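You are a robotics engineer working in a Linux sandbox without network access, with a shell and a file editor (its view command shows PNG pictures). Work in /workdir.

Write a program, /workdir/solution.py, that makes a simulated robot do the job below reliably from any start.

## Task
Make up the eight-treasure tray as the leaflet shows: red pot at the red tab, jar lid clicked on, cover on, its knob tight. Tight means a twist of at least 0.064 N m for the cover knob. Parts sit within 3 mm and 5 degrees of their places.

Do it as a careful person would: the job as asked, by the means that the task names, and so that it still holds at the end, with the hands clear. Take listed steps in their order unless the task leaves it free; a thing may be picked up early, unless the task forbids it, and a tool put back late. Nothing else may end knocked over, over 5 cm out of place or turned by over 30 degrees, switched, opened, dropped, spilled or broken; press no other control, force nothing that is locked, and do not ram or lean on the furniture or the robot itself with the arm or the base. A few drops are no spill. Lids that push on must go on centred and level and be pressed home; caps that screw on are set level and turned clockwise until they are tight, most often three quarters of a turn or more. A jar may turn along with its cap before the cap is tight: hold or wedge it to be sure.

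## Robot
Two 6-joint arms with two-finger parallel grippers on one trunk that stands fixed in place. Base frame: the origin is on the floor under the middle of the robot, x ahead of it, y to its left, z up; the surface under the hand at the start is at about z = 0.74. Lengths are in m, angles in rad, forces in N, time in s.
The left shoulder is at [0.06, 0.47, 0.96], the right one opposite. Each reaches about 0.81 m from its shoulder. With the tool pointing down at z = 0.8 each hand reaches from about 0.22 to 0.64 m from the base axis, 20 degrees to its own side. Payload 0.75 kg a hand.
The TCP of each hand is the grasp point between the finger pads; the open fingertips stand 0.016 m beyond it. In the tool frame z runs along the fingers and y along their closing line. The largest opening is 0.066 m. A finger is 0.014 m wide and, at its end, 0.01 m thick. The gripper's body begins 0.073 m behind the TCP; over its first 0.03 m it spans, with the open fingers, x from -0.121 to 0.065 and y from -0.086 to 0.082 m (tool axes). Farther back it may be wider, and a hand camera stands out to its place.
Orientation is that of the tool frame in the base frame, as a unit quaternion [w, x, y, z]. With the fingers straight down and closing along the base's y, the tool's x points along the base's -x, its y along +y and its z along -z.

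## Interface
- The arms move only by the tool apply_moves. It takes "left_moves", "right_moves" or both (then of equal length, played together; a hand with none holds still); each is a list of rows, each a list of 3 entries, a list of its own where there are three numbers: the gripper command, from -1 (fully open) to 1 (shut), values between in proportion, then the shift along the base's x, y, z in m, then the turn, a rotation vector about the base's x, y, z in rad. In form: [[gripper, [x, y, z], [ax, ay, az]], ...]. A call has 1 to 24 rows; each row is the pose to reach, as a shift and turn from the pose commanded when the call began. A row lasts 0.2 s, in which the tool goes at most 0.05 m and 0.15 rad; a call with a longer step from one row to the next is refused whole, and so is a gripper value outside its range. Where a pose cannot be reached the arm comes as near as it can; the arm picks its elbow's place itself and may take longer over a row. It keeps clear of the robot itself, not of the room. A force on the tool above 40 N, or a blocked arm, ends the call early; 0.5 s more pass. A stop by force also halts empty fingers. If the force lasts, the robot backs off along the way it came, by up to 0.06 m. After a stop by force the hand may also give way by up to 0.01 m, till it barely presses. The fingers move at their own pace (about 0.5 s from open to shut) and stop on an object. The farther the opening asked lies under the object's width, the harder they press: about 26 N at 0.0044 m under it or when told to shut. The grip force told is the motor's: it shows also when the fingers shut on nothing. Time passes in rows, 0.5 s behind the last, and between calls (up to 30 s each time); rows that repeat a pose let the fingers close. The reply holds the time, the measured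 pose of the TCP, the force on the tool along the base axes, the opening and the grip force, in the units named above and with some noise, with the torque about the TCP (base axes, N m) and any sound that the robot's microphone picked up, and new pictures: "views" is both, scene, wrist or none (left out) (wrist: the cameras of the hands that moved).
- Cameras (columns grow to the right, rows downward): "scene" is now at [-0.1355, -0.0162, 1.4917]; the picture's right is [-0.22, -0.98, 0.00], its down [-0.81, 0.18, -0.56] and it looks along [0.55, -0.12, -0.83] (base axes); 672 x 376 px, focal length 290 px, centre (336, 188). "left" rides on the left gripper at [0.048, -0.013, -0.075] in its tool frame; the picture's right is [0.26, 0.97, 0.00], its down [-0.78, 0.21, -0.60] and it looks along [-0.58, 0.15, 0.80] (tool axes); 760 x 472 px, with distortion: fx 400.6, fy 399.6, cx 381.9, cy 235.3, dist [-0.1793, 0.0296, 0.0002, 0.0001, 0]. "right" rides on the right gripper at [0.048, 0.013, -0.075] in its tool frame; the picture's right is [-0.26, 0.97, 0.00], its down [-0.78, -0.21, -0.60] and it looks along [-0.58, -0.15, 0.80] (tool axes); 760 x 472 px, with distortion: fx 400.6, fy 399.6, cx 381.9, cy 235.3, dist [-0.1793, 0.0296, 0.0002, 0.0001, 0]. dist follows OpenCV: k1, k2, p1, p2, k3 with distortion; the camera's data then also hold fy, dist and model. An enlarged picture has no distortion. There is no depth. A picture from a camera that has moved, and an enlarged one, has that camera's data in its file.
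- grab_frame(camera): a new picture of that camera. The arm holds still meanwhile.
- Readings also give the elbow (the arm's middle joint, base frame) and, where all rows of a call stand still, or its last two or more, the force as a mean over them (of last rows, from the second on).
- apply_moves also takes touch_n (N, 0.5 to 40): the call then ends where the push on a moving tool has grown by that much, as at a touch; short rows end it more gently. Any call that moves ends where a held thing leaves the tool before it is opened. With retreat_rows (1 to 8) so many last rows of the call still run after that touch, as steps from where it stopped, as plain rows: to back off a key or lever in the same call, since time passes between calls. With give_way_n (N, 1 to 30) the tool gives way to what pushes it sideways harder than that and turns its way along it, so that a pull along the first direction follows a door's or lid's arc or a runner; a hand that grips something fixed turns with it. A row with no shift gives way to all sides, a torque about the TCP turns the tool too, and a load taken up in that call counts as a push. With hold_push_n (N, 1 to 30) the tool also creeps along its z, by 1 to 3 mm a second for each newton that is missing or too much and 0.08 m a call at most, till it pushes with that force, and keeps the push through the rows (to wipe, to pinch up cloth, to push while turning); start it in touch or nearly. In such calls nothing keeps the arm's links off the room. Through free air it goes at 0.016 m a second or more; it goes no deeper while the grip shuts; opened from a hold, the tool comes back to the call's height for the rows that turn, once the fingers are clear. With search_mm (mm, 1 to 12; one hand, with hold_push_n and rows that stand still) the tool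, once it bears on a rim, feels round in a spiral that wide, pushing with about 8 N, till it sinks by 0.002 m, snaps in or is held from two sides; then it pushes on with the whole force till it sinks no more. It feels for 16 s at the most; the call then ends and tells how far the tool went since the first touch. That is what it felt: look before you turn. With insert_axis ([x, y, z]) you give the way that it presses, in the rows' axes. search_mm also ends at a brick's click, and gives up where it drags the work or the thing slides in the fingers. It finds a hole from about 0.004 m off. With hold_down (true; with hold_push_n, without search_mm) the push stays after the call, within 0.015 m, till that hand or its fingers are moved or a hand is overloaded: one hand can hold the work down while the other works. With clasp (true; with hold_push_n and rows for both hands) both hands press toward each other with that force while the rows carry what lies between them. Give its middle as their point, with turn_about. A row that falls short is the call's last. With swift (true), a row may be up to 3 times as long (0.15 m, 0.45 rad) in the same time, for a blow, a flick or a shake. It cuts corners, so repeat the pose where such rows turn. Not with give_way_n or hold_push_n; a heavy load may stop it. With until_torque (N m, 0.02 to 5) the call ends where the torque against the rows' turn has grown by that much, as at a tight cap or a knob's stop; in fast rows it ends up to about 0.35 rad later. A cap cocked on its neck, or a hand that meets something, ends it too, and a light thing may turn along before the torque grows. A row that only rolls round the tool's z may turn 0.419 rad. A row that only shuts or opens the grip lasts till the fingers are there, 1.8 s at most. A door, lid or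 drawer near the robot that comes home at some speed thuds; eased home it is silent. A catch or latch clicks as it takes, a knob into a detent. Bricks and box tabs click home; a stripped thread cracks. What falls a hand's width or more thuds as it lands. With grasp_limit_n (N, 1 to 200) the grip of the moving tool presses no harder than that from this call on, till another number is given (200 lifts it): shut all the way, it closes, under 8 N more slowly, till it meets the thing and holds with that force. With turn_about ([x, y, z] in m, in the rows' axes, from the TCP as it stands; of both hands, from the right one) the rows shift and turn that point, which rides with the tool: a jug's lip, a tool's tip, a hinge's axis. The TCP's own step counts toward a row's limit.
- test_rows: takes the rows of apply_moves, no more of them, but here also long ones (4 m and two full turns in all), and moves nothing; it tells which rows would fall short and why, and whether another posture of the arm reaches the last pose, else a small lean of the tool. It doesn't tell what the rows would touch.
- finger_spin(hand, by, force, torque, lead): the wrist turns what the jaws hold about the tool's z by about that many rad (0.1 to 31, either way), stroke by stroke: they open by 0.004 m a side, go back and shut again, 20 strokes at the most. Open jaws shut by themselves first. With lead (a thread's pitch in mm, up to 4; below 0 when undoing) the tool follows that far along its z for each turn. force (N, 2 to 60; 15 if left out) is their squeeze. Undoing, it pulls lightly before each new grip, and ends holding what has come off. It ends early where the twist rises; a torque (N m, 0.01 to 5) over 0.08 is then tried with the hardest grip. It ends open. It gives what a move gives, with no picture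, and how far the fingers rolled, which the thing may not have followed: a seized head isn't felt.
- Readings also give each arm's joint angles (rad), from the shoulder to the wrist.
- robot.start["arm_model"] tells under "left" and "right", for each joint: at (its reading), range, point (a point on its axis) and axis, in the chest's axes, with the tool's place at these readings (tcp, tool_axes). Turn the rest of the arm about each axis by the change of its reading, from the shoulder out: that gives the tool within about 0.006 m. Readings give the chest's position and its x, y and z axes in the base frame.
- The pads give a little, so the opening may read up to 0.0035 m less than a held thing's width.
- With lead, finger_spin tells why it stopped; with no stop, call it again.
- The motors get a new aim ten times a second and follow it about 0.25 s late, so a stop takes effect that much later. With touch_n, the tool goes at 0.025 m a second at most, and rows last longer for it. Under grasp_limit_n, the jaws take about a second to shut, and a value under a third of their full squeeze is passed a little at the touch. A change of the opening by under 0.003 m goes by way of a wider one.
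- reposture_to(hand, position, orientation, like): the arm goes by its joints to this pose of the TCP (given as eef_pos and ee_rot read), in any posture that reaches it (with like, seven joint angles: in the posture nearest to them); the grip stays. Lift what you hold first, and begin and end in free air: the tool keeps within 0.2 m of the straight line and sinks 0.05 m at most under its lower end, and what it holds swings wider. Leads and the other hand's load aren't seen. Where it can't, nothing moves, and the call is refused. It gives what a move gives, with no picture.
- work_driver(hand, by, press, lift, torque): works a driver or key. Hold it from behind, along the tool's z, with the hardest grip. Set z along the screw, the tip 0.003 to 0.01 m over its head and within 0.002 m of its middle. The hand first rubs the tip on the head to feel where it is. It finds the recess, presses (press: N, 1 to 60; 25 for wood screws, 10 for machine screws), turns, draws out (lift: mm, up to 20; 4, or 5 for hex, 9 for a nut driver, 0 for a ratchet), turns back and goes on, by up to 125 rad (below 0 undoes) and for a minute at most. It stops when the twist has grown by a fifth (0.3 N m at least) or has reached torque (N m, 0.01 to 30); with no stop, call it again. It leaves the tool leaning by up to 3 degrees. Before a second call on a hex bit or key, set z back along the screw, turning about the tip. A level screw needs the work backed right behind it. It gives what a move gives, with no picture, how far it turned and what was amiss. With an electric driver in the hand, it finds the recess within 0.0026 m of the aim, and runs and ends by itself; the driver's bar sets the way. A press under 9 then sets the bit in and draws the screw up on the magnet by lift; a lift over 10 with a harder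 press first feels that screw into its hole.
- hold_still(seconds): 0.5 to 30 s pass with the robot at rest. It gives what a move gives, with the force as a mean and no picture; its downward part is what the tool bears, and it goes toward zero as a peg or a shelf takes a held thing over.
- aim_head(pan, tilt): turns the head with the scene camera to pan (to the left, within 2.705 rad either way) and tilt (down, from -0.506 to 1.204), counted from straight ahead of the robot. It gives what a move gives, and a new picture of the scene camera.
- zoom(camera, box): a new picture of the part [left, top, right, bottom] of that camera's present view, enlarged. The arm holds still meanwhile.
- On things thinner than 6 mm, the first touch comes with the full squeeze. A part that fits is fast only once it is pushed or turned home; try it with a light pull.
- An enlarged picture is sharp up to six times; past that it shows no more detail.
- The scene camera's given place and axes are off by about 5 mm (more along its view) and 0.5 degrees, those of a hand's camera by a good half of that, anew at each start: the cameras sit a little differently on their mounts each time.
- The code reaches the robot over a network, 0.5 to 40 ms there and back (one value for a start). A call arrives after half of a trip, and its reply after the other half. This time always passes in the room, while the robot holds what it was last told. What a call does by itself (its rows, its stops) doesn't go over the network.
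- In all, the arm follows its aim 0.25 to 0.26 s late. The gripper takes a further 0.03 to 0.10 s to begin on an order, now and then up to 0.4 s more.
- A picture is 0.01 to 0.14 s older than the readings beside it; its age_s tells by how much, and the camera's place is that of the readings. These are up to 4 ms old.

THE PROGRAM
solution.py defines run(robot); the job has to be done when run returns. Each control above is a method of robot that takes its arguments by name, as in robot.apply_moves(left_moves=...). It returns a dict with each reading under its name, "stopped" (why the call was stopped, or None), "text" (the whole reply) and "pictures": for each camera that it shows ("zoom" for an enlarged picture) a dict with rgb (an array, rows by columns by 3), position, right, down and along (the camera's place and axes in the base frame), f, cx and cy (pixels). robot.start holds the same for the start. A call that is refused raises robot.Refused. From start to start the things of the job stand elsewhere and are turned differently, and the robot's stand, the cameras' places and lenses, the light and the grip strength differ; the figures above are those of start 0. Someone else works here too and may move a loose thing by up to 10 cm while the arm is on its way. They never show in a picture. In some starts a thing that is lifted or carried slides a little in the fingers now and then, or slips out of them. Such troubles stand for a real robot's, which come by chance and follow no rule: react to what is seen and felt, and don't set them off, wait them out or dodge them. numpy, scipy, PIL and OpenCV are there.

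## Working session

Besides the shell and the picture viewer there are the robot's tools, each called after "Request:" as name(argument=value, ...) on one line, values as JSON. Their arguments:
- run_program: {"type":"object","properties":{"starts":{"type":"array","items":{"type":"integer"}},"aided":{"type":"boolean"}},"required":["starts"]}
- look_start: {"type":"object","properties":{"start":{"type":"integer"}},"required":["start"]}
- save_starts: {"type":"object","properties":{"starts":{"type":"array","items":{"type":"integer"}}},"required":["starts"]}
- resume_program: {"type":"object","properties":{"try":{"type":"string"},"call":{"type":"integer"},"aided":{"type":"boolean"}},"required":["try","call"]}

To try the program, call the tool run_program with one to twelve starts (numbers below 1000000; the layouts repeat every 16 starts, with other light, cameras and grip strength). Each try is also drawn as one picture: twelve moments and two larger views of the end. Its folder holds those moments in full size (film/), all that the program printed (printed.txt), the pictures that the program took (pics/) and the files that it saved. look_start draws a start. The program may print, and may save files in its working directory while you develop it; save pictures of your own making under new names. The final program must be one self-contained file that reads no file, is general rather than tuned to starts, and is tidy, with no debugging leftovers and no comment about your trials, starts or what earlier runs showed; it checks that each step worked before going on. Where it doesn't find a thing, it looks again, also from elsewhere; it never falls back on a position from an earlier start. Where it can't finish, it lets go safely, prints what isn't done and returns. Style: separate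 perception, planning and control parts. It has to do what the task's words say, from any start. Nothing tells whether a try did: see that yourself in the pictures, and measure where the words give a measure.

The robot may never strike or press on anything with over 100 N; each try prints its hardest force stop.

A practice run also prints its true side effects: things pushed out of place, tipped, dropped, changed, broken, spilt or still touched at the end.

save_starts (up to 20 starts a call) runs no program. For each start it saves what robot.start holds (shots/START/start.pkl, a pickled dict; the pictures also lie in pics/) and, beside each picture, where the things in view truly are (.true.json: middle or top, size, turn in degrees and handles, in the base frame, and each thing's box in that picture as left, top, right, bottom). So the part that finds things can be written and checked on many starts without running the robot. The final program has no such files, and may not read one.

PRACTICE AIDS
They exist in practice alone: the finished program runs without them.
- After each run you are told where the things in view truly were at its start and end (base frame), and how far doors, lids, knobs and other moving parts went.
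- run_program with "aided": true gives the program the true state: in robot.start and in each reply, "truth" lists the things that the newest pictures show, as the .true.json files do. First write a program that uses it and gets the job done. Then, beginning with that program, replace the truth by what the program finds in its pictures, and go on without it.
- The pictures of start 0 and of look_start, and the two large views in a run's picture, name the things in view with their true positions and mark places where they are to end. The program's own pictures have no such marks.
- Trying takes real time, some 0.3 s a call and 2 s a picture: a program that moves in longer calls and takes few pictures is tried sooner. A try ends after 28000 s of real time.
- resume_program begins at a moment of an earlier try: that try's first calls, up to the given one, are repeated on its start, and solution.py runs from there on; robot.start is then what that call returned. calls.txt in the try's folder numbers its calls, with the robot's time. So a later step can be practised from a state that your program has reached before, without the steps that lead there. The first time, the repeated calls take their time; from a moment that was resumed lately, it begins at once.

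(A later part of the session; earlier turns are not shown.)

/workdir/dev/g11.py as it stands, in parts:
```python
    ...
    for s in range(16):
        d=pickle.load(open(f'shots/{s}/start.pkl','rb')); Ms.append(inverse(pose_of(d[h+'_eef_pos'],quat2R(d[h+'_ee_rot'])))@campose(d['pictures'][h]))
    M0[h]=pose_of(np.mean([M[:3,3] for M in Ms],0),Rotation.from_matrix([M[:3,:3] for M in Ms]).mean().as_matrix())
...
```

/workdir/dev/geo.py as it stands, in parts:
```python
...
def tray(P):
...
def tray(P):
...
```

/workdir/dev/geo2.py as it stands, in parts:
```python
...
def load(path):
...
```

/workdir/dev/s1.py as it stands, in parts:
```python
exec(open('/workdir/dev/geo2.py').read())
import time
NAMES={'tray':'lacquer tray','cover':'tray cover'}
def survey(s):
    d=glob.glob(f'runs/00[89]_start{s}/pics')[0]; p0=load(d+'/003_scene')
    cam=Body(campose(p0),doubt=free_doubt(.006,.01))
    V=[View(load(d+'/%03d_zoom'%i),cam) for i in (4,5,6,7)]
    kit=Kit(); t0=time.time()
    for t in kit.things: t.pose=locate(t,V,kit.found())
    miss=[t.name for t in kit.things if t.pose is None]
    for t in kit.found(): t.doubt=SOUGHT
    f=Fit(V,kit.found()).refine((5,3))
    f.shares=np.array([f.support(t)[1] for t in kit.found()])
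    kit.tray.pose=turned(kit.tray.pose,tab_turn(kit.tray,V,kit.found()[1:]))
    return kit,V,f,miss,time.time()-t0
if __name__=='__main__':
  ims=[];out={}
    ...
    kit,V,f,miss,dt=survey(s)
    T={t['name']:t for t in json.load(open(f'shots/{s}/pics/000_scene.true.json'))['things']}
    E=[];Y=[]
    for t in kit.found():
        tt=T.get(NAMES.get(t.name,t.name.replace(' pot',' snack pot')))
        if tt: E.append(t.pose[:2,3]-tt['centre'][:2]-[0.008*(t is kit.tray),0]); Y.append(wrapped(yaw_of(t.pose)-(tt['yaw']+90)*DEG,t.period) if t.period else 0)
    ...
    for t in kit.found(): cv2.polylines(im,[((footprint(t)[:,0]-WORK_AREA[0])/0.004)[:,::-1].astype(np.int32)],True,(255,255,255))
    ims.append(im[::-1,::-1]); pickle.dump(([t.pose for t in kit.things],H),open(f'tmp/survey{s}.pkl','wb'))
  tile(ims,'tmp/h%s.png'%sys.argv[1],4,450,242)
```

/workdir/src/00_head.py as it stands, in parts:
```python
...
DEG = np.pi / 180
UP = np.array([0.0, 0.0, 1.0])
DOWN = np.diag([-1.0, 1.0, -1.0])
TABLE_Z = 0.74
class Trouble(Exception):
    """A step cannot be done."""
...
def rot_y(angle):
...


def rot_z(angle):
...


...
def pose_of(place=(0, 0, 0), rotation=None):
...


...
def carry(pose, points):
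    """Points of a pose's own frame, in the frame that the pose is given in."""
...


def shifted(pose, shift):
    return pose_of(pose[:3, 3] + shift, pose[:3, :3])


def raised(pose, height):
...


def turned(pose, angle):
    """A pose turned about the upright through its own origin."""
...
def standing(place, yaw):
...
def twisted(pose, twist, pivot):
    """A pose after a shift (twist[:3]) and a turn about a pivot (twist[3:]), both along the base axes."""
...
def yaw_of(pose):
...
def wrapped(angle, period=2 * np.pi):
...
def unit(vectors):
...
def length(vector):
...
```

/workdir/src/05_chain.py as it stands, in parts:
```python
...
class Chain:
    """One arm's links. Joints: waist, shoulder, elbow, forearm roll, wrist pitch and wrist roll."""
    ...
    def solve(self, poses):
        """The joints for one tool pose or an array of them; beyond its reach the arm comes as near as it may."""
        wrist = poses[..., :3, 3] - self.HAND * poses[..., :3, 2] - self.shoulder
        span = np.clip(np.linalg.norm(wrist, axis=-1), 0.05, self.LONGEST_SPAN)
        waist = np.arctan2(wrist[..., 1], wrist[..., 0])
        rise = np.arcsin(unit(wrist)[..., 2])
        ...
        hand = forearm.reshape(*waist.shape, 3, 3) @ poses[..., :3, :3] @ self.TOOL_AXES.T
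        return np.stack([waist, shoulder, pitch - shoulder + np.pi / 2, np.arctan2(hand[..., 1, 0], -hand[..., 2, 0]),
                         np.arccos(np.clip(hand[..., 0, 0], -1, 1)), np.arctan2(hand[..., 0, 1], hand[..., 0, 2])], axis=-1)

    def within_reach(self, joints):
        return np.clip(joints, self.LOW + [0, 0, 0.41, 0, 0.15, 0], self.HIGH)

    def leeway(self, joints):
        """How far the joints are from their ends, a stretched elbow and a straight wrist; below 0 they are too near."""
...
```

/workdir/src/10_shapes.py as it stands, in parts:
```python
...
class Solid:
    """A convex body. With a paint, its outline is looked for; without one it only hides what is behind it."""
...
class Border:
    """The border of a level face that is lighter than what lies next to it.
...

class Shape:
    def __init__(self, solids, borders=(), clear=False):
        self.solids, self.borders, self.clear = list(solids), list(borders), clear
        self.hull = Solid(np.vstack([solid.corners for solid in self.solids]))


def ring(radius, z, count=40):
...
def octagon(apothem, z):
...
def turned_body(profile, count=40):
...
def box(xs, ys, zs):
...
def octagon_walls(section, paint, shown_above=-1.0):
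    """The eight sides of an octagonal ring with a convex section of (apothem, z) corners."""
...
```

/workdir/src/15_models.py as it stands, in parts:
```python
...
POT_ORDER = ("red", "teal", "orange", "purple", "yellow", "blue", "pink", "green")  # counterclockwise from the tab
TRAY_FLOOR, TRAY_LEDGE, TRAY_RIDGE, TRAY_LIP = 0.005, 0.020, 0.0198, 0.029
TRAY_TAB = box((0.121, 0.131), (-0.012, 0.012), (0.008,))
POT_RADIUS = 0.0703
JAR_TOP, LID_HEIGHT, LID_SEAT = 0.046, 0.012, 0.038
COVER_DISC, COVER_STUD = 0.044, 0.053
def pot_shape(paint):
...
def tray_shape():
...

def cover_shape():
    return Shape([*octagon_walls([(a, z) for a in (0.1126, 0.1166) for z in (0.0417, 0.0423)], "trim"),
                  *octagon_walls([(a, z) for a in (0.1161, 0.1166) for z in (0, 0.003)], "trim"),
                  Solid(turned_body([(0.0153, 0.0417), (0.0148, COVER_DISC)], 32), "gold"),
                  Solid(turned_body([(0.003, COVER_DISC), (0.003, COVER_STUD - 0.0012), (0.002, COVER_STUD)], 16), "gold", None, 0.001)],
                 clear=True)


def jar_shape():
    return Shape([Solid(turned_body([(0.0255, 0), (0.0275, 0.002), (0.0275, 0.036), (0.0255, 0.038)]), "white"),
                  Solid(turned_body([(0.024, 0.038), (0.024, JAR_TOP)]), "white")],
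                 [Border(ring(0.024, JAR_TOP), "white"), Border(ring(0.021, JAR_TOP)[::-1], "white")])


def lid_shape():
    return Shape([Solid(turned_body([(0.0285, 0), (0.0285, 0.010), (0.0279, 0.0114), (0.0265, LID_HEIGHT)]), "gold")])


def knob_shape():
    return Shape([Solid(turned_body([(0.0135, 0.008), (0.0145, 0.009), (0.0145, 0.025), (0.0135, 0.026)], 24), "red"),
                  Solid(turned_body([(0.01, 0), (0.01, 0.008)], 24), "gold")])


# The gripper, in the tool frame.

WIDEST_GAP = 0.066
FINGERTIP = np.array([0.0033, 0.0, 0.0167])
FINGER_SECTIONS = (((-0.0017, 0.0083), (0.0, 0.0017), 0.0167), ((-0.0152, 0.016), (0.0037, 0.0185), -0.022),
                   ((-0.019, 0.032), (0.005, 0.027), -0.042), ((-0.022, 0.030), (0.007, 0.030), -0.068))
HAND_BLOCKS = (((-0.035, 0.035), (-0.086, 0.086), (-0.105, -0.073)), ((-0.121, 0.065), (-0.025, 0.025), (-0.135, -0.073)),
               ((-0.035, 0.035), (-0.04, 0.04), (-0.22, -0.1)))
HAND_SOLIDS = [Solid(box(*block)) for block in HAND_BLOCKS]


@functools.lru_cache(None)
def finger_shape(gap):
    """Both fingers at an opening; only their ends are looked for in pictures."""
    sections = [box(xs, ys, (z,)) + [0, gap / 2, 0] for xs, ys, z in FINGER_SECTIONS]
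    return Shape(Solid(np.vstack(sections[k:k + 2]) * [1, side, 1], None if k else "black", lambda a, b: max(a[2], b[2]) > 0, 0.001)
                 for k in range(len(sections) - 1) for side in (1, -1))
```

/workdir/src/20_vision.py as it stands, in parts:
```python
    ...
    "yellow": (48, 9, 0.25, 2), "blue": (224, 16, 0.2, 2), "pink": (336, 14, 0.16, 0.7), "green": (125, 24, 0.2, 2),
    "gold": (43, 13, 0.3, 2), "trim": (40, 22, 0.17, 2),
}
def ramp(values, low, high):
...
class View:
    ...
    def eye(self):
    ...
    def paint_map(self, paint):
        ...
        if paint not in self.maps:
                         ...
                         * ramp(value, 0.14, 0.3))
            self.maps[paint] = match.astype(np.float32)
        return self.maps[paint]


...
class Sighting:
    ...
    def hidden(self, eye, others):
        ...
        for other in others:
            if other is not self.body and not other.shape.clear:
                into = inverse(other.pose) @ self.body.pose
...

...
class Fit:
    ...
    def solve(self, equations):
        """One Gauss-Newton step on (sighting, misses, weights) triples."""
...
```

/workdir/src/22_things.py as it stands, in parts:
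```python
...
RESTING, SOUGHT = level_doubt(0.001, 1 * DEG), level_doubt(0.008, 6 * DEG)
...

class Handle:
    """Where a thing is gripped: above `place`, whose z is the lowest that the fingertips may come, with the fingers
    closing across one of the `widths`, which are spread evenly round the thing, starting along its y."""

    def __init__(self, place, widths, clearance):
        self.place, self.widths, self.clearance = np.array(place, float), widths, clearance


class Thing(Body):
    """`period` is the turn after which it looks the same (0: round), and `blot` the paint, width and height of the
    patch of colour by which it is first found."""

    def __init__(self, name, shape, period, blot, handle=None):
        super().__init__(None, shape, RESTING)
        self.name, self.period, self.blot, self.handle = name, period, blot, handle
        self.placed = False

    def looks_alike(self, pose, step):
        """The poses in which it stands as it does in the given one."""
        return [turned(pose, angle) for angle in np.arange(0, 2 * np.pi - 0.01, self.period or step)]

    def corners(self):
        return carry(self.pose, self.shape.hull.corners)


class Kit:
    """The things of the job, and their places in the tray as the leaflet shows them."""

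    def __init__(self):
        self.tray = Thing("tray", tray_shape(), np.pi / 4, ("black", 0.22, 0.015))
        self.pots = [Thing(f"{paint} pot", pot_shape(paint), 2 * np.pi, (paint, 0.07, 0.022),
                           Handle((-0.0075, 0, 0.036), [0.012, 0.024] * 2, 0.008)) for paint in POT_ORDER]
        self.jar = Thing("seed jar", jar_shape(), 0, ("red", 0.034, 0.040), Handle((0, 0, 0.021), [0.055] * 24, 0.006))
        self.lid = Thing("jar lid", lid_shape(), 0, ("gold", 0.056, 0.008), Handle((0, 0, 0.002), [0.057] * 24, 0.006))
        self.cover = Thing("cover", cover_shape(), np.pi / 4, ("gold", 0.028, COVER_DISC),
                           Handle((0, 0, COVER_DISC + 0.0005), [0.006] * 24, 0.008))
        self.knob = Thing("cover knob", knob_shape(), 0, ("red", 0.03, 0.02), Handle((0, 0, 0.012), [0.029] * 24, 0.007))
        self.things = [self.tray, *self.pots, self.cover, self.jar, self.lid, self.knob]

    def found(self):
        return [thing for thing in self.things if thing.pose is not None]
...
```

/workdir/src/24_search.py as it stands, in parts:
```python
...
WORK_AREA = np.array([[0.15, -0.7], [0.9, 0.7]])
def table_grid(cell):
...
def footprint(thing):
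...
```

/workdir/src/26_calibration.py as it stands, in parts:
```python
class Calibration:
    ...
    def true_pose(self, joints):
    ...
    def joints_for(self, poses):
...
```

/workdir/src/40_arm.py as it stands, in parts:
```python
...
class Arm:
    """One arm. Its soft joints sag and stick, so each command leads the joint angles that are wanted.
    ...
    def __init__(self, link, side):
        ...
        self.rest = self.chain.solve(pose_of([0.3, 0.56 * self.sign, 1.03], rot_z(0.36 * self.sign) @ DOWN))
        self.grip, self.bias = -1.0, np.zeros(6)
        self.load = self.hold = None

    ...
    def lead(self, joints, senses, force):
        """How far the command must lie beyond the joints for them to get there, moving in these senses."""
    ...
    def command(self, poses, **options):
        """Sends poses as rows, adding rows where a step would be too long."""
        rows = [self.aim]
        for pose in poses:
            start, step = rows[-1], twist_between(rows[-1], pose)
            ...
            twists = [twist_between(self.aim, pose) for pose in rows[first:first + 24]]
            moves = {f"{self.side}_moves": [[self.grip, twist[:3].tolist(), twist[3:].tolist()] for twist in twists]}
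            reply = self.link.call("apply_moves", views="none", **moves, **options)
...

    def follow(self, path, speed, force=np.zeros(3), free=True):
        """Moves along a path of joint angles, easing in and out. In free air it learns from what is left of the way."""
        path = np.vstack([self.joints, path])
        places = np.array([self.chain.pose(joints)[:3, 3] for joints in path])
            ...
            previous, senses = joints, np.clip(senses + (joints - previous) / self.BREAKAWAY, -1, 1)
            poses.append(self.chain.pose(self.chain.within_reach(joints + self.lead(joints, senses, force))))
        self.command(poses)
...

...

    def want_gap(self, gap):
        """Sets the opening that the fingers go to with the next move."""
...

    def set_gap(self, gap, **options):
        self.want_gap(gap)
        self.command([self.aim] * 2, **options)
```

View /workdir/tmp/a.png

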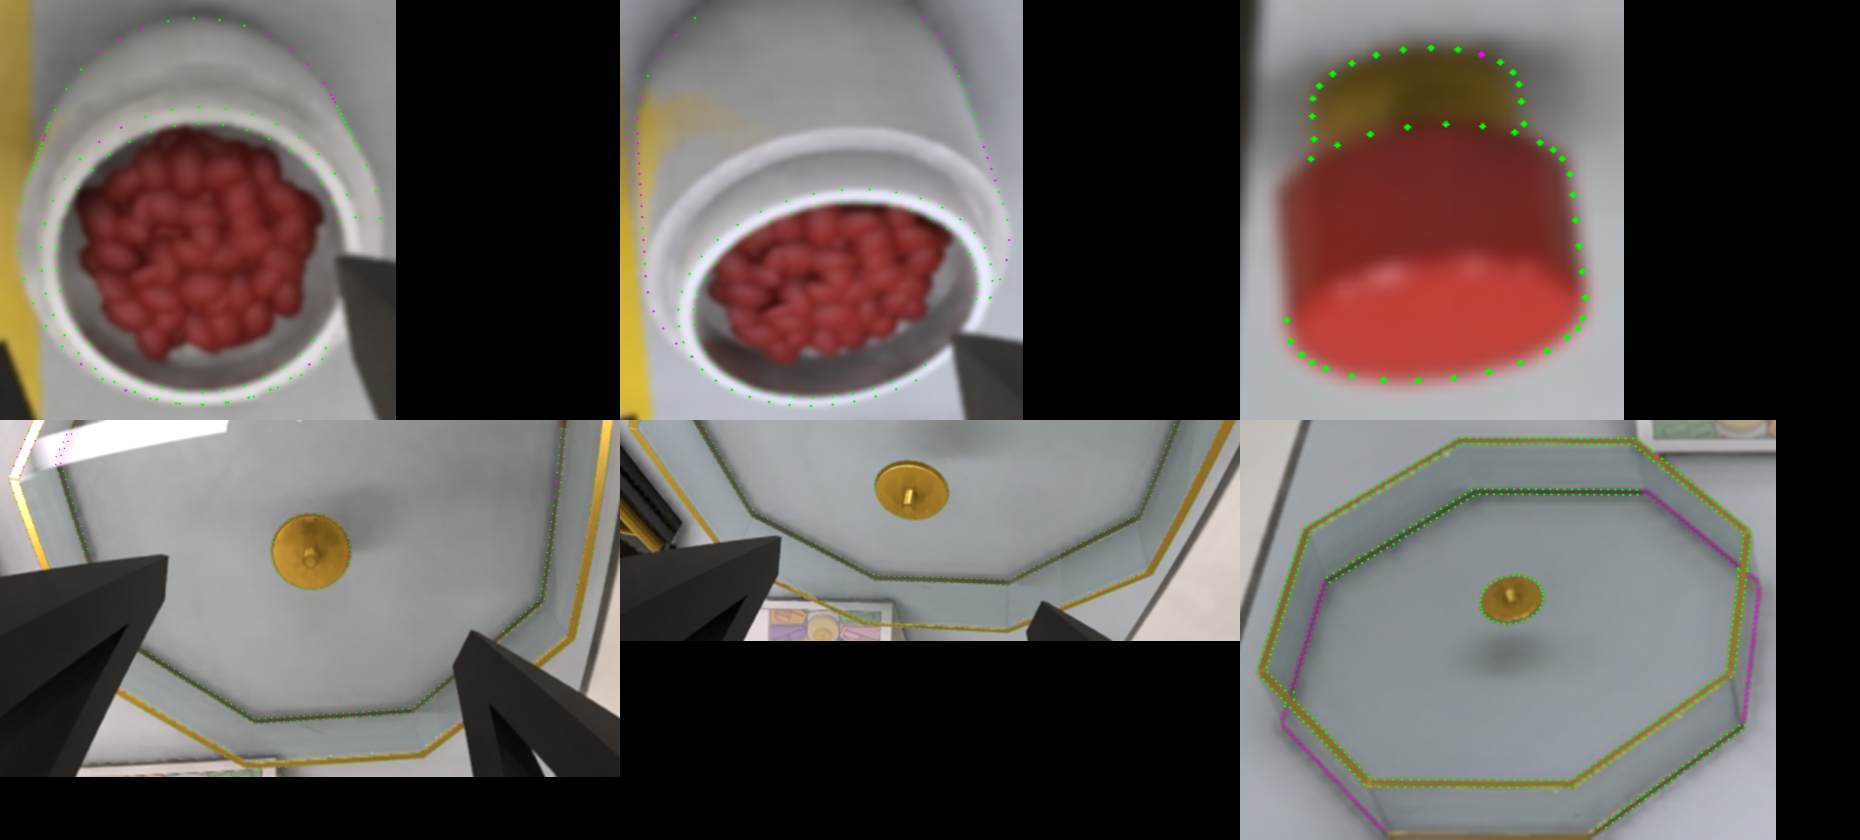

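```bash
cd /workdir; python3 - <<'E'
def edit(p,*pairs):
    s=open(p).read()
    for a,b in pairs:
        assert a in s,(p,a)
        s=s.replace(a,b)
    open(p,'w').write(s)
s=open('src/15_models.py').read()
s=s[:s.index('def cover_shape')]+'''def cover_shape():
    metal = [Solid(turned_body([(0.0154, COVER_DISC - 0.002), (0.0154, COVER_DISC)], 32), "gold"),
             Solid(turned_body([(0.002, COVER_DISC), (0.002, COVER_STUD)], 16), "gold", None, 0.001)]
    return Shape([*octagon_walls([(a, z) for a in (0.1125, 0.1164) for z in (0.0421, 0.0427)], "trim"),
                  *octagon_walls([(a, z) for a in (0.1161, 0.1166) for z in (0, 0.0038)], "trim"), *metal],
                 glass=[Solid(np.vstack([octagon(0.1166, 0), octagon(0.1166, 0.0427)]))])


def jar_shape():
    return Shape([Solid(turned_body([(0.026, 0), (0.028, 0.002), (0.028, 0.0375), (0.027, 0.0385)]), "white"),
                  Solid(turned_body([(0.0238, 0.0385), (0.0238, JAR_TOP)]), "white")],
                 [Border(ring(0.0238, JAR_TOP), "white"), Border(ring(0.0215, JAR_TOP)[::-1], "white")])


def lid_shape():
    return Shape([Solid(turned_body([(0.0283, 0), (0.0283, 0.0096), (0.0277, 0.011), (0.0263, LID_HEIGHT)]), "gold")])


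def knob_shape():
    return Shape([Solid(turned_body([(0.0142, 0.0103), (0.0147, 0.0108), (0.0147, 0.025), (0.0142, 0.0255)], 24), "red", None, 0.0015),
                  Solid(turned_body([(0.0106, 0), (0.0106, 0.0103)], 24), "gold", None, 0.0015)])


# The gripper, in the tool frame. A finger's sections are its spans along x and y, at a z.

WIDEST_GAP = 0.066
PAD = np.array([0.0033, 0.0, 0.0127])
FINGER_SECTIONS = (((-0.0017, 0.0083), (0.0, 0.0017), 0.0167), ((-0.0152, 0.016), (0.0037, 0.0185), -0.022),
                   ((-0.019, 0.0215), (0.004, 0.026), -0.04), ((-0.021, 0.028), (0.005, 0.029), -0.051),
                   ((-0.02, 0.025), (0.007, 0.03), -0.068))
HAND_BLOCKS = (((-0.024, 0.024), (-0.086, 0.086), (-0.098, -0.073)), ((0.03, 0.065), (-0.027, 0.027), (-0.095, -0.073)),
               ((-0.121, -0.03), (-0.025, 0.025), (-0.125, -0.085)), ((-0.03, 0.03), (-0.035, 0.035), (-0.22, -0.11)))


@functools.lru_cache(None)
def finger_shape(gap):
    """Both fingers at an opening; only their ends are looked for in pictures."""
    sections = [box(xs, ys, (z,)) + [0, gap / 2, 0] for xs, ys, z in FINGER_SECTIONS]
    return Shape(Solid(np.vstack(sections[k:k + 2]) * [1, side, 1], None if k else "black", lambda a, b: max(a[2], b[2]) > 0, 0.001)
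                 for k in range(len(sections) - 1) for side in (1, -1))


@functools.lru_cache(None)
def hand_points(gap):
    """Points spread over the fingers, at an opening, and over the body of the hand."""
    sections = [box(xs, ys, (z,)) + [0, gap / 2, 0] for xs, ys, z in FINGER_SECTIONS]
    finger = np.vstack([np.linspace(a, b, 1 + int(abs(a - b)[0, 2] / 0.012), endpoint=False).reshape(-1, 3)
                        for a, b in zip(sections, sections[1:])])
    blocks = [box(*(np.linspace(low, high, 2 + int((high - low) / step)) for (low, high), step in zip(block, (0.025, 0.025, 0.06))))
              for block in HAND_BLOCKS]
    return np.vstack([finger, finger * [1, -1, 1], *blocks])
'''
open('src/15_models.py','w').write(s)
edit('src/15_models.py',("TRAY_FLOOR, TRAY_LEDGE, TRAY_RIDGE, TRAY_LIP = 0.005,","TRAY_FLOOR, TRAY_LEDGE, TRAY_RIDGE, TRAY_LIP = 0.006,"),("0.046, 0.012, 0.038","0.046, 0.0116, 0.038"))
edit('src/10_shapes.py',('''class Shape:
    def __init__(self, solids, borders=(), clear=False):
        self.solids, self.borders, self.clear = list(solids), list(borders), clear
''','''class Shape:
    """`glass` holds the solids that are in the way of the hand and not of the eye."""

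    def __init__(self, solids, borders=(), glass=()):
        self.solids, self.borders, self.glass = list(solids), list(borders), list(glass)
'''))
edit('src/20_vision.py',("if other is not self.body and not other.shape.clear:","if other is not self.body:"),
('''            self.maps[paint] = match.astype''','''            if paint == "trim":
                blue = self.image[..., 2]
                match = np.maximum(match, ramp(blue / (cv2.morphologyEx(blue, cv2.MORPH_CLOSE, np.ones((11, 11))) + 0.01), 0.88, 0.72))
            self.maps[paint] = match.astype'''),('"trim": (40, 22, 0.17, 2)','"trim": (40, 18, 0.25, 2)'))
edit('src/00_head.py',('''def shifted(pose, shift):
    return pose_of(pose[:3, 3] + shift, pose[:3, :3])
''','''def shifted(pose, shift):
    return pose_of(shift) @ pose
'''))
edit('src/05_chain.py',('''        span = np.clip(np.linalg.norm(wrist, axis=-1), 0.05, self.LONGEST_SPAN)
''','''        beyond = np.maximum(np.linalg.norm(wrist, axis=-1) - self.LONGEST_SPAN, 0)
        span = np.clip(np.linalg.norm(wrist, axis=-1), 0.05, self.LONGEST_SPAN)
'''),('''        return np.stack([waist, shoulder, pitch - shoulder + np.pi / 2, np.arctan2(hand[..., 1, 0], -hand[..., 2, 0]),
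''','''        elbow = pitch - shoulder + np.pi / 2 - 15 * beyond
        return np.stack([waist, shoulder, elbow, np.arctan2(hand[..., 1, 0], -hand[..., 2, 0]),
'''),("beyond its reach the arm comes as near as it may.","beyond the arm's reach the elbow comes out overstretched."),
("self.LOW + [0, 0, 0.41, 0, 0.15, 0]","self.LOW + [0, 0, 0.43, 0, 0.2, 0]"))
edit('src/40_arm.py',("path = np.vstack([self.joints, path])","path = np.vstack([self.joints, self.chain.within_reach(path)])"),
("self.chain.pose(self.chain.within_reach(joints + self.lead(joints, senses, force)))","self.chain.pose(joints + self.lead(joints, senses, force))"))
s=open('src/22_things.py').read()
s=s[:s.index('class Handle')]+'''class Handle:
    """Where a thing is gripped: above `place`, whose z is the lowest that the fingertips may come, with the fingers
    closing across one of the `widths`, which are spread evenly round the thing, starting along its y. The open fingers
    leave `play` on either side."""

    def __init__(self, place, widths, play):
        self.place, self.widths, self.play = np.array(place, float), widths, play
        self.widest_gap = min(WIDEST_GAP, max(widths) + 2 * play)


class Thing(Body):
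    """`period` is the turn after which it looks the same (0: round), and `blot` the paint, width and height of the
    patch of colour by which it is first found. `depth` is how far it sinks into or over something at its place."""

    def __init__(self, name, shape, period, blot, handle, depth=0.0):
        super().__init__(None, shape, RESTING)
        self.name, self.period, self.blot, self.handle, self.depth = name, period, blot, handle, depth
        self.placed = False

    def corners(self):
        return carry(self.pose, self.shape.hull.corners)

    def base_points(self):
        """Points spread over its underside, in its own frame."""
        outline = cv2.convexHull(self.shape.hull.corners[:, :2].astype(np.float32))[:, 0]
        rim = np.vstack([np.linspace(a, b, 1 + int(length(b - a) / 0.02), endpoint=False)
                         for a, b in zip(outline, np.roll(outline, -1, axis=0))])
        return np.vstack([np.c_[share * rim, np.zeros(len(rim))] for share in (1, 0.6)] + [np.zeros(3)])


class Kit:
    """The things of the job, and their places in the tray as the leaflet shows them."""

    def __init__(self):
        self.tray = Thing("tray", tray_shape(), np.pi / 4, ("black", 0.22, 0.015), Handle((0, 0.1125, 0.014), [0.009] * 2, 0.008))
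        self.pots = [Thing(f"{paint} pot", pot_shape(paint), 2 * np.pi, (paint, 0.07, 0.022),
                           Handle((-0.0075, 0, 0.036), [0.012, 0.024] * 2, 0.008), TRAY_LIP - TRAY_FLOOR) for paint in POT_ORDER]
        self.jar = Thing("seed jar", jar_shape(), 0, ("red", 0.034, 0.040), Handle((0, 0, 0.022), [0.056] * 24, 0.006),
                         TRAY_RIDGE - TRAY_FLOOR)
        self.lid = Thing("jar lid", lid_shape(), 0, ("gold", 0.056, 0.008), Handle((0, 0, 0.0015), [0.057] * 24, 0.006),
                         JAR_TOP - LID_SEAT)
        self.cover = Thing("cover", cover_shape(), np.pi / 4, ("gold", 0.028, COVER_DISC),
                           Handle((0, 0, COVER_DISC + 0.0005), [0.004] * 24, 0.008), 0.018)
        self.knob = Thing("cover knob", knob_shape(), 0, ("red", 0.03, 0.02), Handle((0, 0, 0.011), [0.029] * 24, 0.007),
                          COVER_STUD - COVER_DISC)
        self.things = [self.tray, *self.pots, self.cover, self.jar, self.lid, self.knob]

    def found(self):
        return [thing for thing in self.things if thing.pose is not None]

    def put(self, thing, pose):
        thing.pose = pose

    def place_of(self, thing):
        if thing in self.pots:
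            compartment = turned(self.tray.pose, self.pots.index(thing) * np.pi / 4)
            return compartment @ pose_of([POT_RADIUS, 0, TRAY_FLOOR], rot_z(np.pi))
        base, height = {self.jar: (self.tray, TRAY_FLOOR), self.lid: (self.jar, LID_SEAT),
                        self.cover: (self.tray, TRAY_LEDGE), self.knob: (self.cover, COVER_DISC)}[thing]
        return pose_of(carry(base.pose, height * UP), self.tray.pose[:3, :3])
'''
open('src/22_things.py','w').write(s)
E
cat > src/30_planner.py <<'E'


# ======================================================================================================
# Planning: grips, routes and paths
# ======================================================================================================

class Site:
    """The heights, over the table, of what stands on it: the given things and anything foreign."""

    CELL = 0.002

    def __init__(self, things, foreign):
        heights = np.zeros(table_grid(self.CELL).shape[:2], np.float32)
        solids = [carry(thing.pose, solid.corners) for thing in things for solid in thing.shape.solids + thing.shape.glass]
        for corners in sorted(solids, key=lambda corners: corners[:, 2].max()):
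            self.draw(heights, corners, corners[:, 2].max() - TABLE_Z)
        foreign = cv2.resize(foreign, heights.shape[::-1], interpolation=cv2.INTER_NEAREST)
        self.taken = (heights > 0) | (foreign > 0.012)
        self.tight, self.roomy, self.foreign = self.grown(heights, 0.003), self.grown(heights, 0.012), self.grown(foreign, 0.01)

    @classmethod
    def draw(cls, image, corners, value):
        cells = np.round((corners[:, :2] - WORK_AREA[0]) / cls.CELL)[:, ::-1].astype(np.int32)
        cv2.fillConvexPoly(image, cv2.convexHull(cells), float(value))

    def grown(self, heights, margin):
        size = 2 * round(margin / self.CELL) + 1
        return cv2.dilate(np.where(heights > 0, heights + margin, -0.002), cv2.getStructuringElement(cv2.MORPH_ELLIPSE, (size, size)))

    def cells(self, x, y):
        return tuple(np.clip(((values - low) / self.CELL + 0.5).astype(int), 0, size - 1)
                     for values, low, size in zip((x, y), WORK_AREA[0], self.taken.shape))

    def depths(self, poses, points):
        """For each pose, how deep the points reach into the things (with a tight and a roomy margin) and into
        anything foreign; below 0 they are clear."""
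        depths = []
        for part in np.array_split(poses, 1 + len(poses) // 2000):
            x, y, z = np.moveaxis(part[:, :3] @ np.c_[points, np.ones(len(points))].T, 1, 0)
            cells = self.cells(x, y)
            depths.append([(heights[cells] + TABLE_Z - z).max(axis=1) for heights in (self.tight, self.roomy, self.foreign)])
        return np.hstack(depths)


class Leg:
    """One pick and place: the arm, the tool's pose in the thing's frame and the width that it grips. The thing goes to
    `spot` on the table or, without one, to its place in the tray, turned by `turn`."""

    def __init__(self, thing, arm, grip, width, spot=None, turn=0.0):
        self.thing, self.arm, self.grip, self.width, self.spot, self.turn = thing, arm, grip, width, spot, turn
        self.gap = min(WIDEST_GAP, width + 2 * thing.handle.play)


class Planner:
    """Chooses arms, grips and paths. A grip has an azimuth, and a lean about the line along which the fingers close;
    leaning outward lengthens the reach."""

    AZIMUTHS, LEANS = np.arange(24) * 15 * DEG, np.arange(-20, 51, 5) * DEG
    SPOT_COST = 2.5

    def __init__(self, kit, arms, eyes):
        self.kit, self.arms, self.eyes = kit, arms, eyes
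        self.bench = np.zeros(table_grid(Site.CELL).shape[:2], np.uint8)
        Site.draw(self.bench, np.vstack([thing.corners() for thing in kit.found()]), 1)
        self.bench = cv2.dilate(self.bench, np.ones((9, 9)))

    def site_without(self, thing):
        return Site([other for other in self.kit.found() if other is not thing], self.eyes.foreign)

    def grips(self, handle):
        """The tool's poses in the thing's frame, by azimuth and lean, and the width at each azimuth (nan: no grip)."""
        def grip(azimuth, lean):
            rotation = rot_z(azimuth) @ rot_y(-lean) @ DOWN
            return pose_of(handle.place + (0.004 * np.cos(lean) + 0.005 * abs(np.sin(lean))) * UP - rotation @ PAD, rotation)

        widths = np.full(len(self.AZIMUTHS), np.nan)
        widths[::len(widths) // len(handle.widths)] = handle.widths
        return np.array([[grip(azimuth, lean) for lean in self.LEANS] for azimuth in self.AZIMUTHS]), widths

    @staticmethod
    def strain(arm, tools):
        """How awkward tool poses, and those a little above them, are for an arm; infinite where it can't take them."""
        cost = 0.6 * (np.arccos(np.clip(-tools[..., 2, 2], -1, 1)) / (45 * DEG)) ** 2
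        for height in (0.0, 0.04):
            joints = arm.calibration.joints_for(raised(tools, height))
            cost = cost + (0.6 * ramp(joints[..., 2], 0.9, 0.53) ** 2 + 0.5 * ramp(joints[..., 4], 0.7, 0.35) ** 2
                           + 0.25 * joints[..., 3] ** 2 + 0.02 * joints[..., 5] ** 2)
            cost = np.where(arm.chain.leeway(joints) < 0, np.inf, cost)
        return cost

    def costs(self, arm, tools, gap, site, allowed=True):
        """The strain of tool poses, with more for coming near anything."""
        costs = np.where(allowed, self.strain(arm, tools), np.inf)
        possible = np.isfinite(costs)
        if possible.any():
            tight, roomy, foreign = site.depths(tools[possible], hand_points(round(gap, 3)))
            costs[possible] += np.where(tight > 0, np.inf, ramp(roomy, 0, 0.012) + 50 * np.maximum(foreign, 0))
        return costs

    def route(self, thing, place, kept_free=None):
        """The first leg of the easiest way of a thing to a place: straight there, or to a spot where it can be gripped
        anew, by either hand. With `kept_free`, the corners of an area, it goes to a spot outside that area."""
        site, (grips, widths), gap = self.site_without(thing), self.grips(thing.handle), thing.handle.widest_gap
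        turns = np.arange(0, 2 * np.pi - 0.01, thing.period or self.AZIMUTHS[1])
        goals, allowed = np.array([turned(place, turn) for turn in turns]), np.isfinite(widths)[:, None]
        fetch = np.array([self.costs(arm, thing.pose @ grips, gap, site, allowed) for arm in self.arms])
        deliver = np.array([self.costs(arm, goals[:, None, None] @ grips, gap, site, allowed) for arm in self.arms])
        options = []
        if kept_free is None:
            swing = np.abs(wrapped(turns + yaw_of(place) - yaw_of(thing.pose)))
            totals = fetch[:, None] + deliver + 0.05 * swing[:, None, None]
            options = [(cost, Leg(thing, self.arms[k], grips[a, n], widths[a], turn=turns[t]), goals[t])
                       for cost, (k, t, a, n) in cheapest(totals, 40)]
            options = [next((option for option in options if self.can_carry(*option[1:])), (np.inf, None, None))]
        if not options or options[0][0] > self.SPOT_COST + 0.5:
            options += self.detours(thing, site, fetch, deliver.min(axis=1), kept_free)
        for cost, leg, goal in sorted(options, key=lambda option: option[0]):
            if leg and self.can_carry(leg, goal):
                leg.cost = cost
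                return leg
        raise Trouble(f"no way found to bring the {thing.name} to its place")

    def detours(self, thing, site, fetch, deliver, kept_free):
        """Ways by a spot on the table, as (cost, first leg, spot)."""
        handle, (grips, widths) = thing.handle, self.grips(thing.handle)
        under_handle = pose_of(handle.place * [-1, -1, 0])
        places, room = self.spots(thing, site, kept_free)
        if not len(places):
            return []
        tools = np.array([standing(place, 0) @ under_handle for place in places])[:, None, None] @ grips
        stay = np.array([self.costs(arm, tools, handle.widest_gap, site) for arm in self.arms])
        options = []
        for y, yaw in enumerate(self.AZIMUTHS):
            there = np.roll(stay, -y, axis=2)
            onward = (there + deliver[:, None]).min(axis=(0, 2, 3)) + room[:, y] + self.SPOT_COST
            for cost, (k, s, a, n) in cheapest(there + fetch[:, None] + onward[:, None, None], 4):
                spot = standing(places[s], yaw) @ under_handle
                options.append((cost, Leg(thing, self.arms[k], grips[a, n], widths[a], spot), spot))
        return options

    def spots(self, thing, site, kept_free):
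        """Free places for a thing's handle, and the cost of the room that it has there in each azimuth."""
        free = (self.bench > 0) & ~site.taken
        free = free.astype(np.uint8)
        if kept_free is not None:
            Site.draw(free, kept_free, 0)
        distance = cv2.distanceTransform(free, cv2.DIST_L2, 5) * Site.CELL
        base = (thing.base_points() - thing.handle.place)[:, :2]
        wanted = np.zeros_like(free, bool)
        wanted[::14, ::14] = True
        wanted[::2, ::2] |= (distance == cv2.dilate(distance, np.ones((5, 5))))[::2, ::2]
        places = table_grid(Site.CELL)[wanted & (distance > 0.5 * np.linalg.norm(base, axis=1).max())][:, :2]
        turned_base = np.array([base @ rot_z(yaw)[:2, :2].T for yaw in self.AZIMUTHS])
        room = distance[site.cells(*np.moveaxis(places[:, None, None] + turned_base, -1, 0))].min(axis=2)
        usable = room.max(axis=1, initial=0) > 0.006
        return places[usable], np.where(room > 0.006, 1.5 * ramp(room, 0.02, 0.006), np.inf)[usable]

    def can_carry(self, leg, goal):
        ends = leg.arm.calibration.joints_for(raised(np.array([leg.thing.pose, goal]) @ leg.grip, 0.05))
        return self.level_path(leg.arm, *ends)[1] < 15 * DEG

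    @staticmethod
    def level_path(arm, start, end):
        """Joint angles from one posture to another that keep a load as level as the wrist allows, and the most that the
        load tips on the way."""
        plain = np.linspace(start, end, 25)
        poses = np.array([arm.chain.pose(joints) for joints in plain])
        up = unit(np.linspace(poses[0, 2, :3], poses[-1, 2, :3], len(poses)))
        tips = np.cross(np.einsum("nij,nj->ni", poses[:, :3, :3], up), UP)
        for share in (1.0, 0.7, 0.4):
            path = arm.chain.solve(np.array([twisted(pose, np.r_[0, 0, 0, share * tip], pose[:3, 3] - Chain.HAND * pose[:3, 2])
                                             for pose, tip in zip(poses, tips)]))
            path[:, :3] = plain[:, :3]
            if path[:, 4].min() > 0.3 and np.abs(np.diff(path, axis=0)).max() < 0.4 and np.abs(path).max() < 3.05:
                return path, (1 - share) * np.linalg.norm(tips, axis=1).max()
        return plain, np.linalg.norm(tips, axis=1).max()

    def path(self, arm, goal):
        """Joint angles by which the tool goes up as far as needed, over everything on the way, and down to a pose."""
        site, start, reach = self.site_without(arm.load), arm.tool, arm.chain.within_reach
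        points = hand_points(round(max(arm.gap, arm.wanted_gap), 2))
        if arm.load:
            points = np.vstack([points, carry(arm.hold, arm.load.base_points())])
        level = min(start[2, 3], goal[2, 3])
        for _ in range(12):
            rise, fall = (reach(arm.calibration.joints_for(np.array(
                [raised(pose, share * max(0, level - pose[2, 3])) for share in np.linspace(0, 1, 6)]))) for pose in (start, goal))
            across = self.level_path(arm, rise[-1], fall[-1])[0] if arm.load else np.linspace(rise[-1], fall[-1], 25)
            depth = site.depths(np.array([arm.calibration.true_pose(joints) for joints in across]), points)[1:].max()
            if depth < 0:
                break
            level += depth + 0.004
        return np.vstack([rise, across, fall[::-1]])

    def tray_shift(self):
        """A small shift of the tray that brings all its places within easy reach, and the things in its way."""
        kit, options = self.kit, []
        goals = [(pot, kit.place_of(pot)) for pot in kit.pots if not pot.placed] + [(kit.knob, raised(kit.tray.pose, 0.064))]
        tools = []
        for thing, place in goals:
            grips, widths = self.grips(thing.handle)
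            tools.append(place @ grips[np.isfinite(widths)][:, self.LEANS < 46 * DEG])
        for shift in box(*[np.arange(-0.04, 0.041, 0.005)] * 2, (0,)):
            if length(shift) < 0.0405:
                worst = max(min(self.strain(arm, shifted(poses, shift)).min() for arm in self.arms) for poses in tools)
                in_way = [thing for thing in kit.found()[1:] if not thing.placed and shift.any() and
                          cv2.intersectConvexConvex(cv2.convexHull(self.swept(shift)[:, :2].astype(np.float32)), footprint(thing))[0] > 0]
                options.append((min(worst, 9) + 0.5 * shift.any() + 8 * length(shift) + 0.8 * len(in_way), shift, in_way, worst))
        self.options = options
        return min(options, key=lambda option: option[0])[1:3]

    def swept(self, shift):
        """Corners of the area that the tray and its tab take up while they are shifted."""
        corners = carry(self.kit.tray.pose, np.vstack([octagon(0.1215, 0), box((0.137,), (-0.02, 0.02), (0,))]))
        return np.vstack([corners, corners + shift])


def cheapest(costs, count):
    """The lowest finite entries of an array, as (cost, index)."""
    flat = costs.ravel()
    best = np.argpartition(flat, min(count, len(flat) - 1))[:count]
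    return [(flat[k], np.unravel_index(k, costs.shape)) for k in best[np.argsort(flat[best])] if np.isfinite(flat[k])]
E
python3 - <<'E'
p='/workdir/src/40_arm.py'; s=open(p).read()
s=s.replace("self.grip, self.bias = -1.0, np.zeros(6)","self.wanted_gap, self.bias = WIDEST_GAP, np.zeros(6)")
s=s[:s.index('    def want_gap')]+'''    def set_gap(self, gap, **options):
        self.wanted_gap = gap
        self.command([self.aim] * 2, **options)
'''
s=s.replace('''        rows = [self.aim]
''','''        rows, grip = [self.aim], float(np.clip(1 - 2 * self.wanted_gap / WIDEST_GAP, -1, 1))
''').replace("[[self.grip,","[[grip,")
open(p,'w').write(s)
E
cat > dev/p1.py <<'E'
exec(open('/workdir/dev/geo2.py').read())
import time,types
NAMES={'tray':'lacquer tray','cover':'tray cover'}
def setup(s):
    st=pickle.load(open(f'shots/{s}/start.pkl','rb')); link=types.SimpleNamespace(readings=st)
    arms=[Arm(link,h) for h in ('left','right')]; kit=Kit()
    poses,H=pickle.load(open(f'tmp/survey{s}.pkl','rb'))
    T={t['name']:t for t in json.load(open(f'shots/{s}/pics/000_scene.true.json'))['things']}
    E=np.median([P[:2,3]-T[n]['centre'][:2] for t,P in zip(kit.things,poses) if (n:=t.name.replace(' pot',' snack pot')) in T],axis=0)
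    for t,P in zip(kit.things,poses): t.pose=shifted(P,[-E[0],-E[1],0])
    H=cv2.warpAffine(H,np.array([[1,0,-E[1]/.004],[0,1,-E[0]/.004]]),H.shape[::-1],flags=cv2.INTER_NEAREST)
    return kit,arms,Planner(kit,arms,types.SimpleNamespace(foreign=H))
def desc(l,goal):
    return '%s%s%.0f(%.1f)'%(l.arm.side[0].upper(),'' if l.spot is None else '>%.2f,%.2f:'%tuple(l.spot[:2,3]),np.arcsin(l.grip[2,0])/-DEG,l.cost)
if __name__=='__main__':
  for s in map(int,sys.argv[1:]):
    kit,arms,pl=setup(s); t0=time.time(); out=[]
    shift,way=pl.tray_shift(); o=min(pl.options,key=lambda o:o[0]); z=[x[3] for x in pl.options if not x[1].round(6).any()]
    print(s,'shift',shift[:2]*1e3,[t.name for t in way],'worst %.2f (unshifted %.2f) %.1fs'%(o[3],z[0],time.time()-t0))
    for t in way:
        try:
            l=pl.route(t,shifted(kit.place_of(t),shift) if t not in(kit.lid,kit.knob) else raised(kit.tray.pose,.05),pl.swept(shift)); t.pose=l.spot; out.append('aside '+desc(l,None))
        except Trouble: out.append('aside FAIL')
    kit.tray.pose=shifted(kit.tray.pose,shift)
    for t in [kit.jar,kit.lid,*kit.pots,kit.cover,kit.knob]:
        txt=t.name.split()[0 if 'pot' in t.name else -1][:3]+':'
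        for k in range(4):
            try: l=pl.route(t,kit.place_of(t))
            except Trouble: txt+='FAIL'; t.pose=kit.place_of(t); break
            txt+=desc(l,None)
            t.pose=l.spot if l.spot is not None else turned(kit.place_of(t),l.turn)
            if l.spot is None: break
        t.placed=True; out.append(txt)
    print('   ',' '.join(out),'%.0fs'%(time.time()-t0),flush=True)
E
sed -i 's/free_doubt(.006,.01))$/free_doubt(.006,.01))/' dev/s1.py
export OMP_NUM_THREADS=1 OPENBLAS_NUM_THREADS=1; (python3 dev/s1.py 0 1 2 3 4 5 6 7 > tmp/o1 2>&1 & python3 dev/s1.py 8 9 10 11 12 13 14 15 > tmp/o2 2>&1; wait); cat tmp/o1 tmp/o2 | cut -c1-170;  (python3 dev/p1.py 0 1 2 3 4 5 6 7 > tmp/o1 2>&1 & python3 dev/p1.py 8 9 10 11 12 13 14 15 > tmp/o2 2>&1; wait); cat tmp/o1 tmp/o2
```

```text
0 [] 6.8s mean [ 2.69 -0.72] max dev 1.8 yaw 0.6 tab -180 [0.91 1.   0.95 1.   1.   0.99 0.99 0.92 0.98 0.96 0.79 1.   0.96]
1 [] 8.5s mean [-13.7   -3.39] max dev 4.2 yaw 1.0 tab 179 [0.91 1.   1.   0.96 1.   0.97 0.99 1.   0.82 0.98 0.83 1.   0.95]
2 [] 6.4s mean [ 4.83 -7.51] max dev 5.5 yaw 1.2 tab 179 [0.91 1.   0.93 0.96 1.   0.95 0.99 1.   1.   0.95 0.86 1.   0.94]
3 [] 7.4s mean [8.86 6.61] max dev 1.6 yaw 0.4 tab -180 [0.95 1.   0.99 1.   1.   0.98 0.99 0.96 0.99 0.95 0.89 1.   0.94]
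4 [] 10.9s mean [ 7.13 -0.58] max dev 3.5 yaw 0.9 tab 180 [0.92 0.98 0.97 0.99 1.   0.82 0.98 0.99 0.9  0.99 0.75 1.   0.96]
5 [] 9.7s mean [14.83 -4.6 ] max dev 2.9 yaw 0.8 tab -180 [0.91 1.   0.78 1.   1.   0.99 0.99 0.96 0.99 0.97 0.87 1.   0.94]
6 [] 6.8s mean [-0.42 -0.07] max dev 2.8 yaw 0.7 tab -180 [0.93 1.   1.   0.98 1.   0.99 0.99 0.99 0.97 1.   0.86 1.   0.96]
7 [] 9.6s mean [ 0.7  -1.05] max dev 1.6 yaw 0.5 tab -180 [0.94 1.   0.99 1.   1.   1.   0.99 1.   1.   0.98 0.85 1.   0.66]
8 [] 15.6s mean [-4.    4.09] max dev 1.6 yaw 0.5 tab 180 [0.92 1.   1.   1.   1.   1.   0.99 0.99 0.95 0.98 0.92 1.   0.95]
9 [] 15.2s mean [-14.75   1.08] max dev 1.0 yaw 0.6 tab -180 [0.93 1.   0.94 0.99 1.   0.98 0.71 1.   0.93 0.99 0.81 1.   0.98]
10 [] 7.0s mean [ 5.73 -0.36] max dev 1.5 yaw 0.6 tab -180 [0.89 1.   0.99 0.99 1.   1.   0.99 0.99 0.94 0.99 0.81 1.   0.96]
11 [] 7.7s mean [6.36 9.36] max dev 2.6 yaw 0.8 tab -180 [0.87 1.   0.99 0.98 1.   0.97 0.98 0.97 0.98 0.92 0.8  1.   0.96]
12 ['cover'] 13.7s mean [7.1  1.77] max dev 1.0 yaw 0.5 tab -180 [0.92 1.   0.88 0.98 1.   0.96 0.99 0.99 0.95 0.81 1.   0.96]
13 [] 8.8s mean [ 4.33 -4.09] max dev 3.1 yaw 0.7 tab 180 [0.92 1.   0.98 1.   1.   1.   0.99 1.   0.99 0.98 0.79 1.   0.96]
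14 [] 13.3s mean [5.78 2.74] max dev 1.5 yaw 0.5 tab -180 [0.87 0.87 0.93 0.99 1.   0.98 0.98 0.98 0.99 0.93 0.84 1.   0.95]
15 [] 7.1s mean [ 2.78 -5.85] max dev 2.5 yaw 0.7 tab 180 [0.91 0.95 1.   0.99 1.   1.   0.99 0.94 0.99 0.9  0.74 1.   0.97]
0 shift [-10. -35.] [] worst 0.59 (unshifted inf) 4.0s
    jar:R10(0.7) lid:R10(1.2) red:R-0(0.0) tea:R-0(0.2) ora:L>0.40,0.09:-5(3.2)R25(0.7) pur:L>0.34,0.09:-0(2.8)R15(0.2) yel:R>0.56,-0.22:-0(4.4)R30(1.9) blu:R30(1.8) pin:R35(2.1) gre:L10(1.1) cov:L35(1.4) kno:R15(0.2) 6s
1 shift [-15. -25.] [] worst 0.65 (unshifted inf) 3.7s
    jar:R10(0.7) lid:R-15(1.6) red:R-0(0.0) tea:R-0(0.3) ora:L>0.32,-0.10:20(3.2)R-0(0.0) pur:L>0.34,0.09:-0(2.8)R15(0.2) yel:R>0.49,-0.27:-0(4.5)R35(2.1) blu:R30(1.8) pin:R35(2.1) gre:L10(1.0) cov:L30(1.3) kno:R25(0.5) 6s
2 shift [-10. -35.] [] worst 0.60 (unshifted inf) 3.7s
    jar:R10(0.7) lid:R-10(1.6) red:R-0(0.0) tea:R-0(0.2) ora:L>0.34,-0.14:30(3.5)R-0(0.1) pur:L>0.34,0.09:-0(2.8)R15(0.2) yel:R30(2.0) blu:R30(1.8) pin:R35(2.1) gre:L15(1.2) cov:L35(1.5) kno:R10(0.3) 6s
3 shift [-15. -20.] [] worst 0.73 (unshifted inf) 4.1s
    jar:R-15(0.8) lid:R15(1.4) red:R-0(0.0) tea:R-0(0.1) ora:L>0.34,-0.13:30(3.4)R-0(0.0) pur:L>0.34,0.09:-0(2.8)R15(0.2) yel:R>0.55,-0.23:5(4.6)R35(2.2) blu:R35(1.9) pin:R35(2.2) gre:L10(1.0) cov:L30(1.2) kno:R15(0.3) 7s
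4 shift [-0. -0.] [] worst inf (unshifted inf) 3.6s
    jar:R>0.46,0.00:15(4.0)L30(1.3) lid:FAIL red:R>0.44,-0.06:-0(3.0)L20(0.4) tea:R35(2.3) ora:FAIL pur:FAIL yel:FAIL blu:L>0.44,0.09:-0(4.0)L35(1.5) pin:R>0.42,-0.06:-0(3.0)L25(0.5) gre:L10(0.9) cov:L30(1.2) kno:R>0.40,-0.11:45(5.4)L30(0.9) 9s
5 shift [-20. -35.] [] worst 0.51 (unshifted inf) 6.6s
    jar:R10(0.6) lid:R15(1.4) red:R-0(0.0) tea:R-0(0.2) ora:L>0.40,0.09:-5(3.3)R25(0.6) pur:L>0.31,0.09:-0(2.7)R15(0.2) yel:R>0.62,-0.23:20(4.5)R30(1.7) blu:R30(1.9) pin:R30(1.8) gre:L10(0.8) cov:L30(1.4) kno:R10(0.3) 11s
6 shift [-20.  35.] [] worst 0.49 (unshifted inf) 3.3s
    jar:R30(1.5) lid:R30(2.2) red:L10(0.1) tea:R10(1.0) ora:L35(1.6) pur:L30(1.6) yel:R>0.37,-0.08:15(4.3)L30(1.6) blu:L10(0.5) pin:L40(1.9) gre:L-5(0.2) cov:L10(0.3) kno:R35(1.3) 5s
7 shift [-25.  30.] ['cover'] worst 1.10 (unshifted inf) 3.4s
    aside FAIL jar:R40(2.0) lid:R40(2.9) red:L20(0.4) tea:R20(1.1) ora:L>0.40,-0.06:15(4.2)R30(1.4) pur:L40(2.3) yel:R>0.45,-0.11:20(5.7)L45(2.8) blu:L20(1.0) pin:R>0.38,-0.03:-0(3.2)L10(0.7) gre:L-0(0.2) cov:L20(0.6) kno:R>0.37,-0.03:15(6.9)L20(0.3) 7s
8 shift [-15. -30.] [] worst 0.59 (unshifted inf) 4.4s
    jar:R10(0.7) lid:R10(1.3) red:R-0(0.0) tea:R-0(0.2) ora:L>0.33,-0.11:20(3.7)R-0(0.3) pur:L>0.34,0.09:-0(2.8)R15(0.2) yel:R>0.49,-0.27:-0(4.5)R35(2.1) blu:R30(1.7) pin:R35(2.1) gre:L10(0.8) cov:L30(1.4) kno:R10(0.2) 6s
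9 shift [-25.  30.] [] worst 1.11 (unshifted inf) 4.3s
    jar:R40(2.0) lid:R40(2.7) red:L20(0.4) tea:R15(0.9) ora:L>0.38,-0.05:15(4.1)R30(1.3) pur:L40(2.3) yel:R>0.45,-0.11:20(6.0)L45(2.8) blu:L20(0.4) pin:R>0.37,-0.03:-0(2.7)L10(0.1) gre:L-0(0.2) cov:L20(0.6) kno:R40(1.5) 7s
10 shift [-5. 10.] [] worst 0.46 (unshifted 0.60) 4.0s
    jar:R40(2.0) lid:R40(3.0) red:L-0(0.0) tea:R20(0.8) ora:L30(1.3) pur:L30(1.7) yel:R>0.43,-0.08:10(4.0)L30(1.4) blu:L10(0.5) pin:L30(1.3) gre:L-5(0.2) cov:L10(0.3) kno:R40(1.8) 6s
11 shift [-5. -0.] [] worst 0.20 (unshifted 0.26) 4.3s
    jar:R-0(0.5) lid:R-0(1.2) red:R-0(0.1) tea:R-0(0.2) ora:L>0.40,0.03:-0(2.9)R10(0.2) pur:R5(0.4) yel:R30(1.3) blu:R20(1.3) pin:R15(0.8) gre:R20(0.6) cov:L50(3.1) kno:R5(0.1) 6s
Traceback (most recent call last):
  File "/workdir/dev/p1.py", line 17, in <module>
    kit,arms,pl=setup(s); t0=time.time(); out=[]
                ~~~~~^^^
  File "/workdir/dev/p1.py", line 10, in setup
    for t,P in zip(kit.things,poses): t.pose=shifted(P,[-E[0],-E[1],0])
                                             ~~~~~~~^^^^^^^^^^^^^^^^^^^
  File "/workdir/src/00_head.py", line 70, in shifted
    return pose_of(shift) @ pose
           ~~~~~~~~~~~~~~~^~~~~~
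ValueError: matmul: Input operand 1 does not have enough dimensions (has 0, gufunc core with signature (n?,k),(k,m?)->(n?,m?) requires 1)
```

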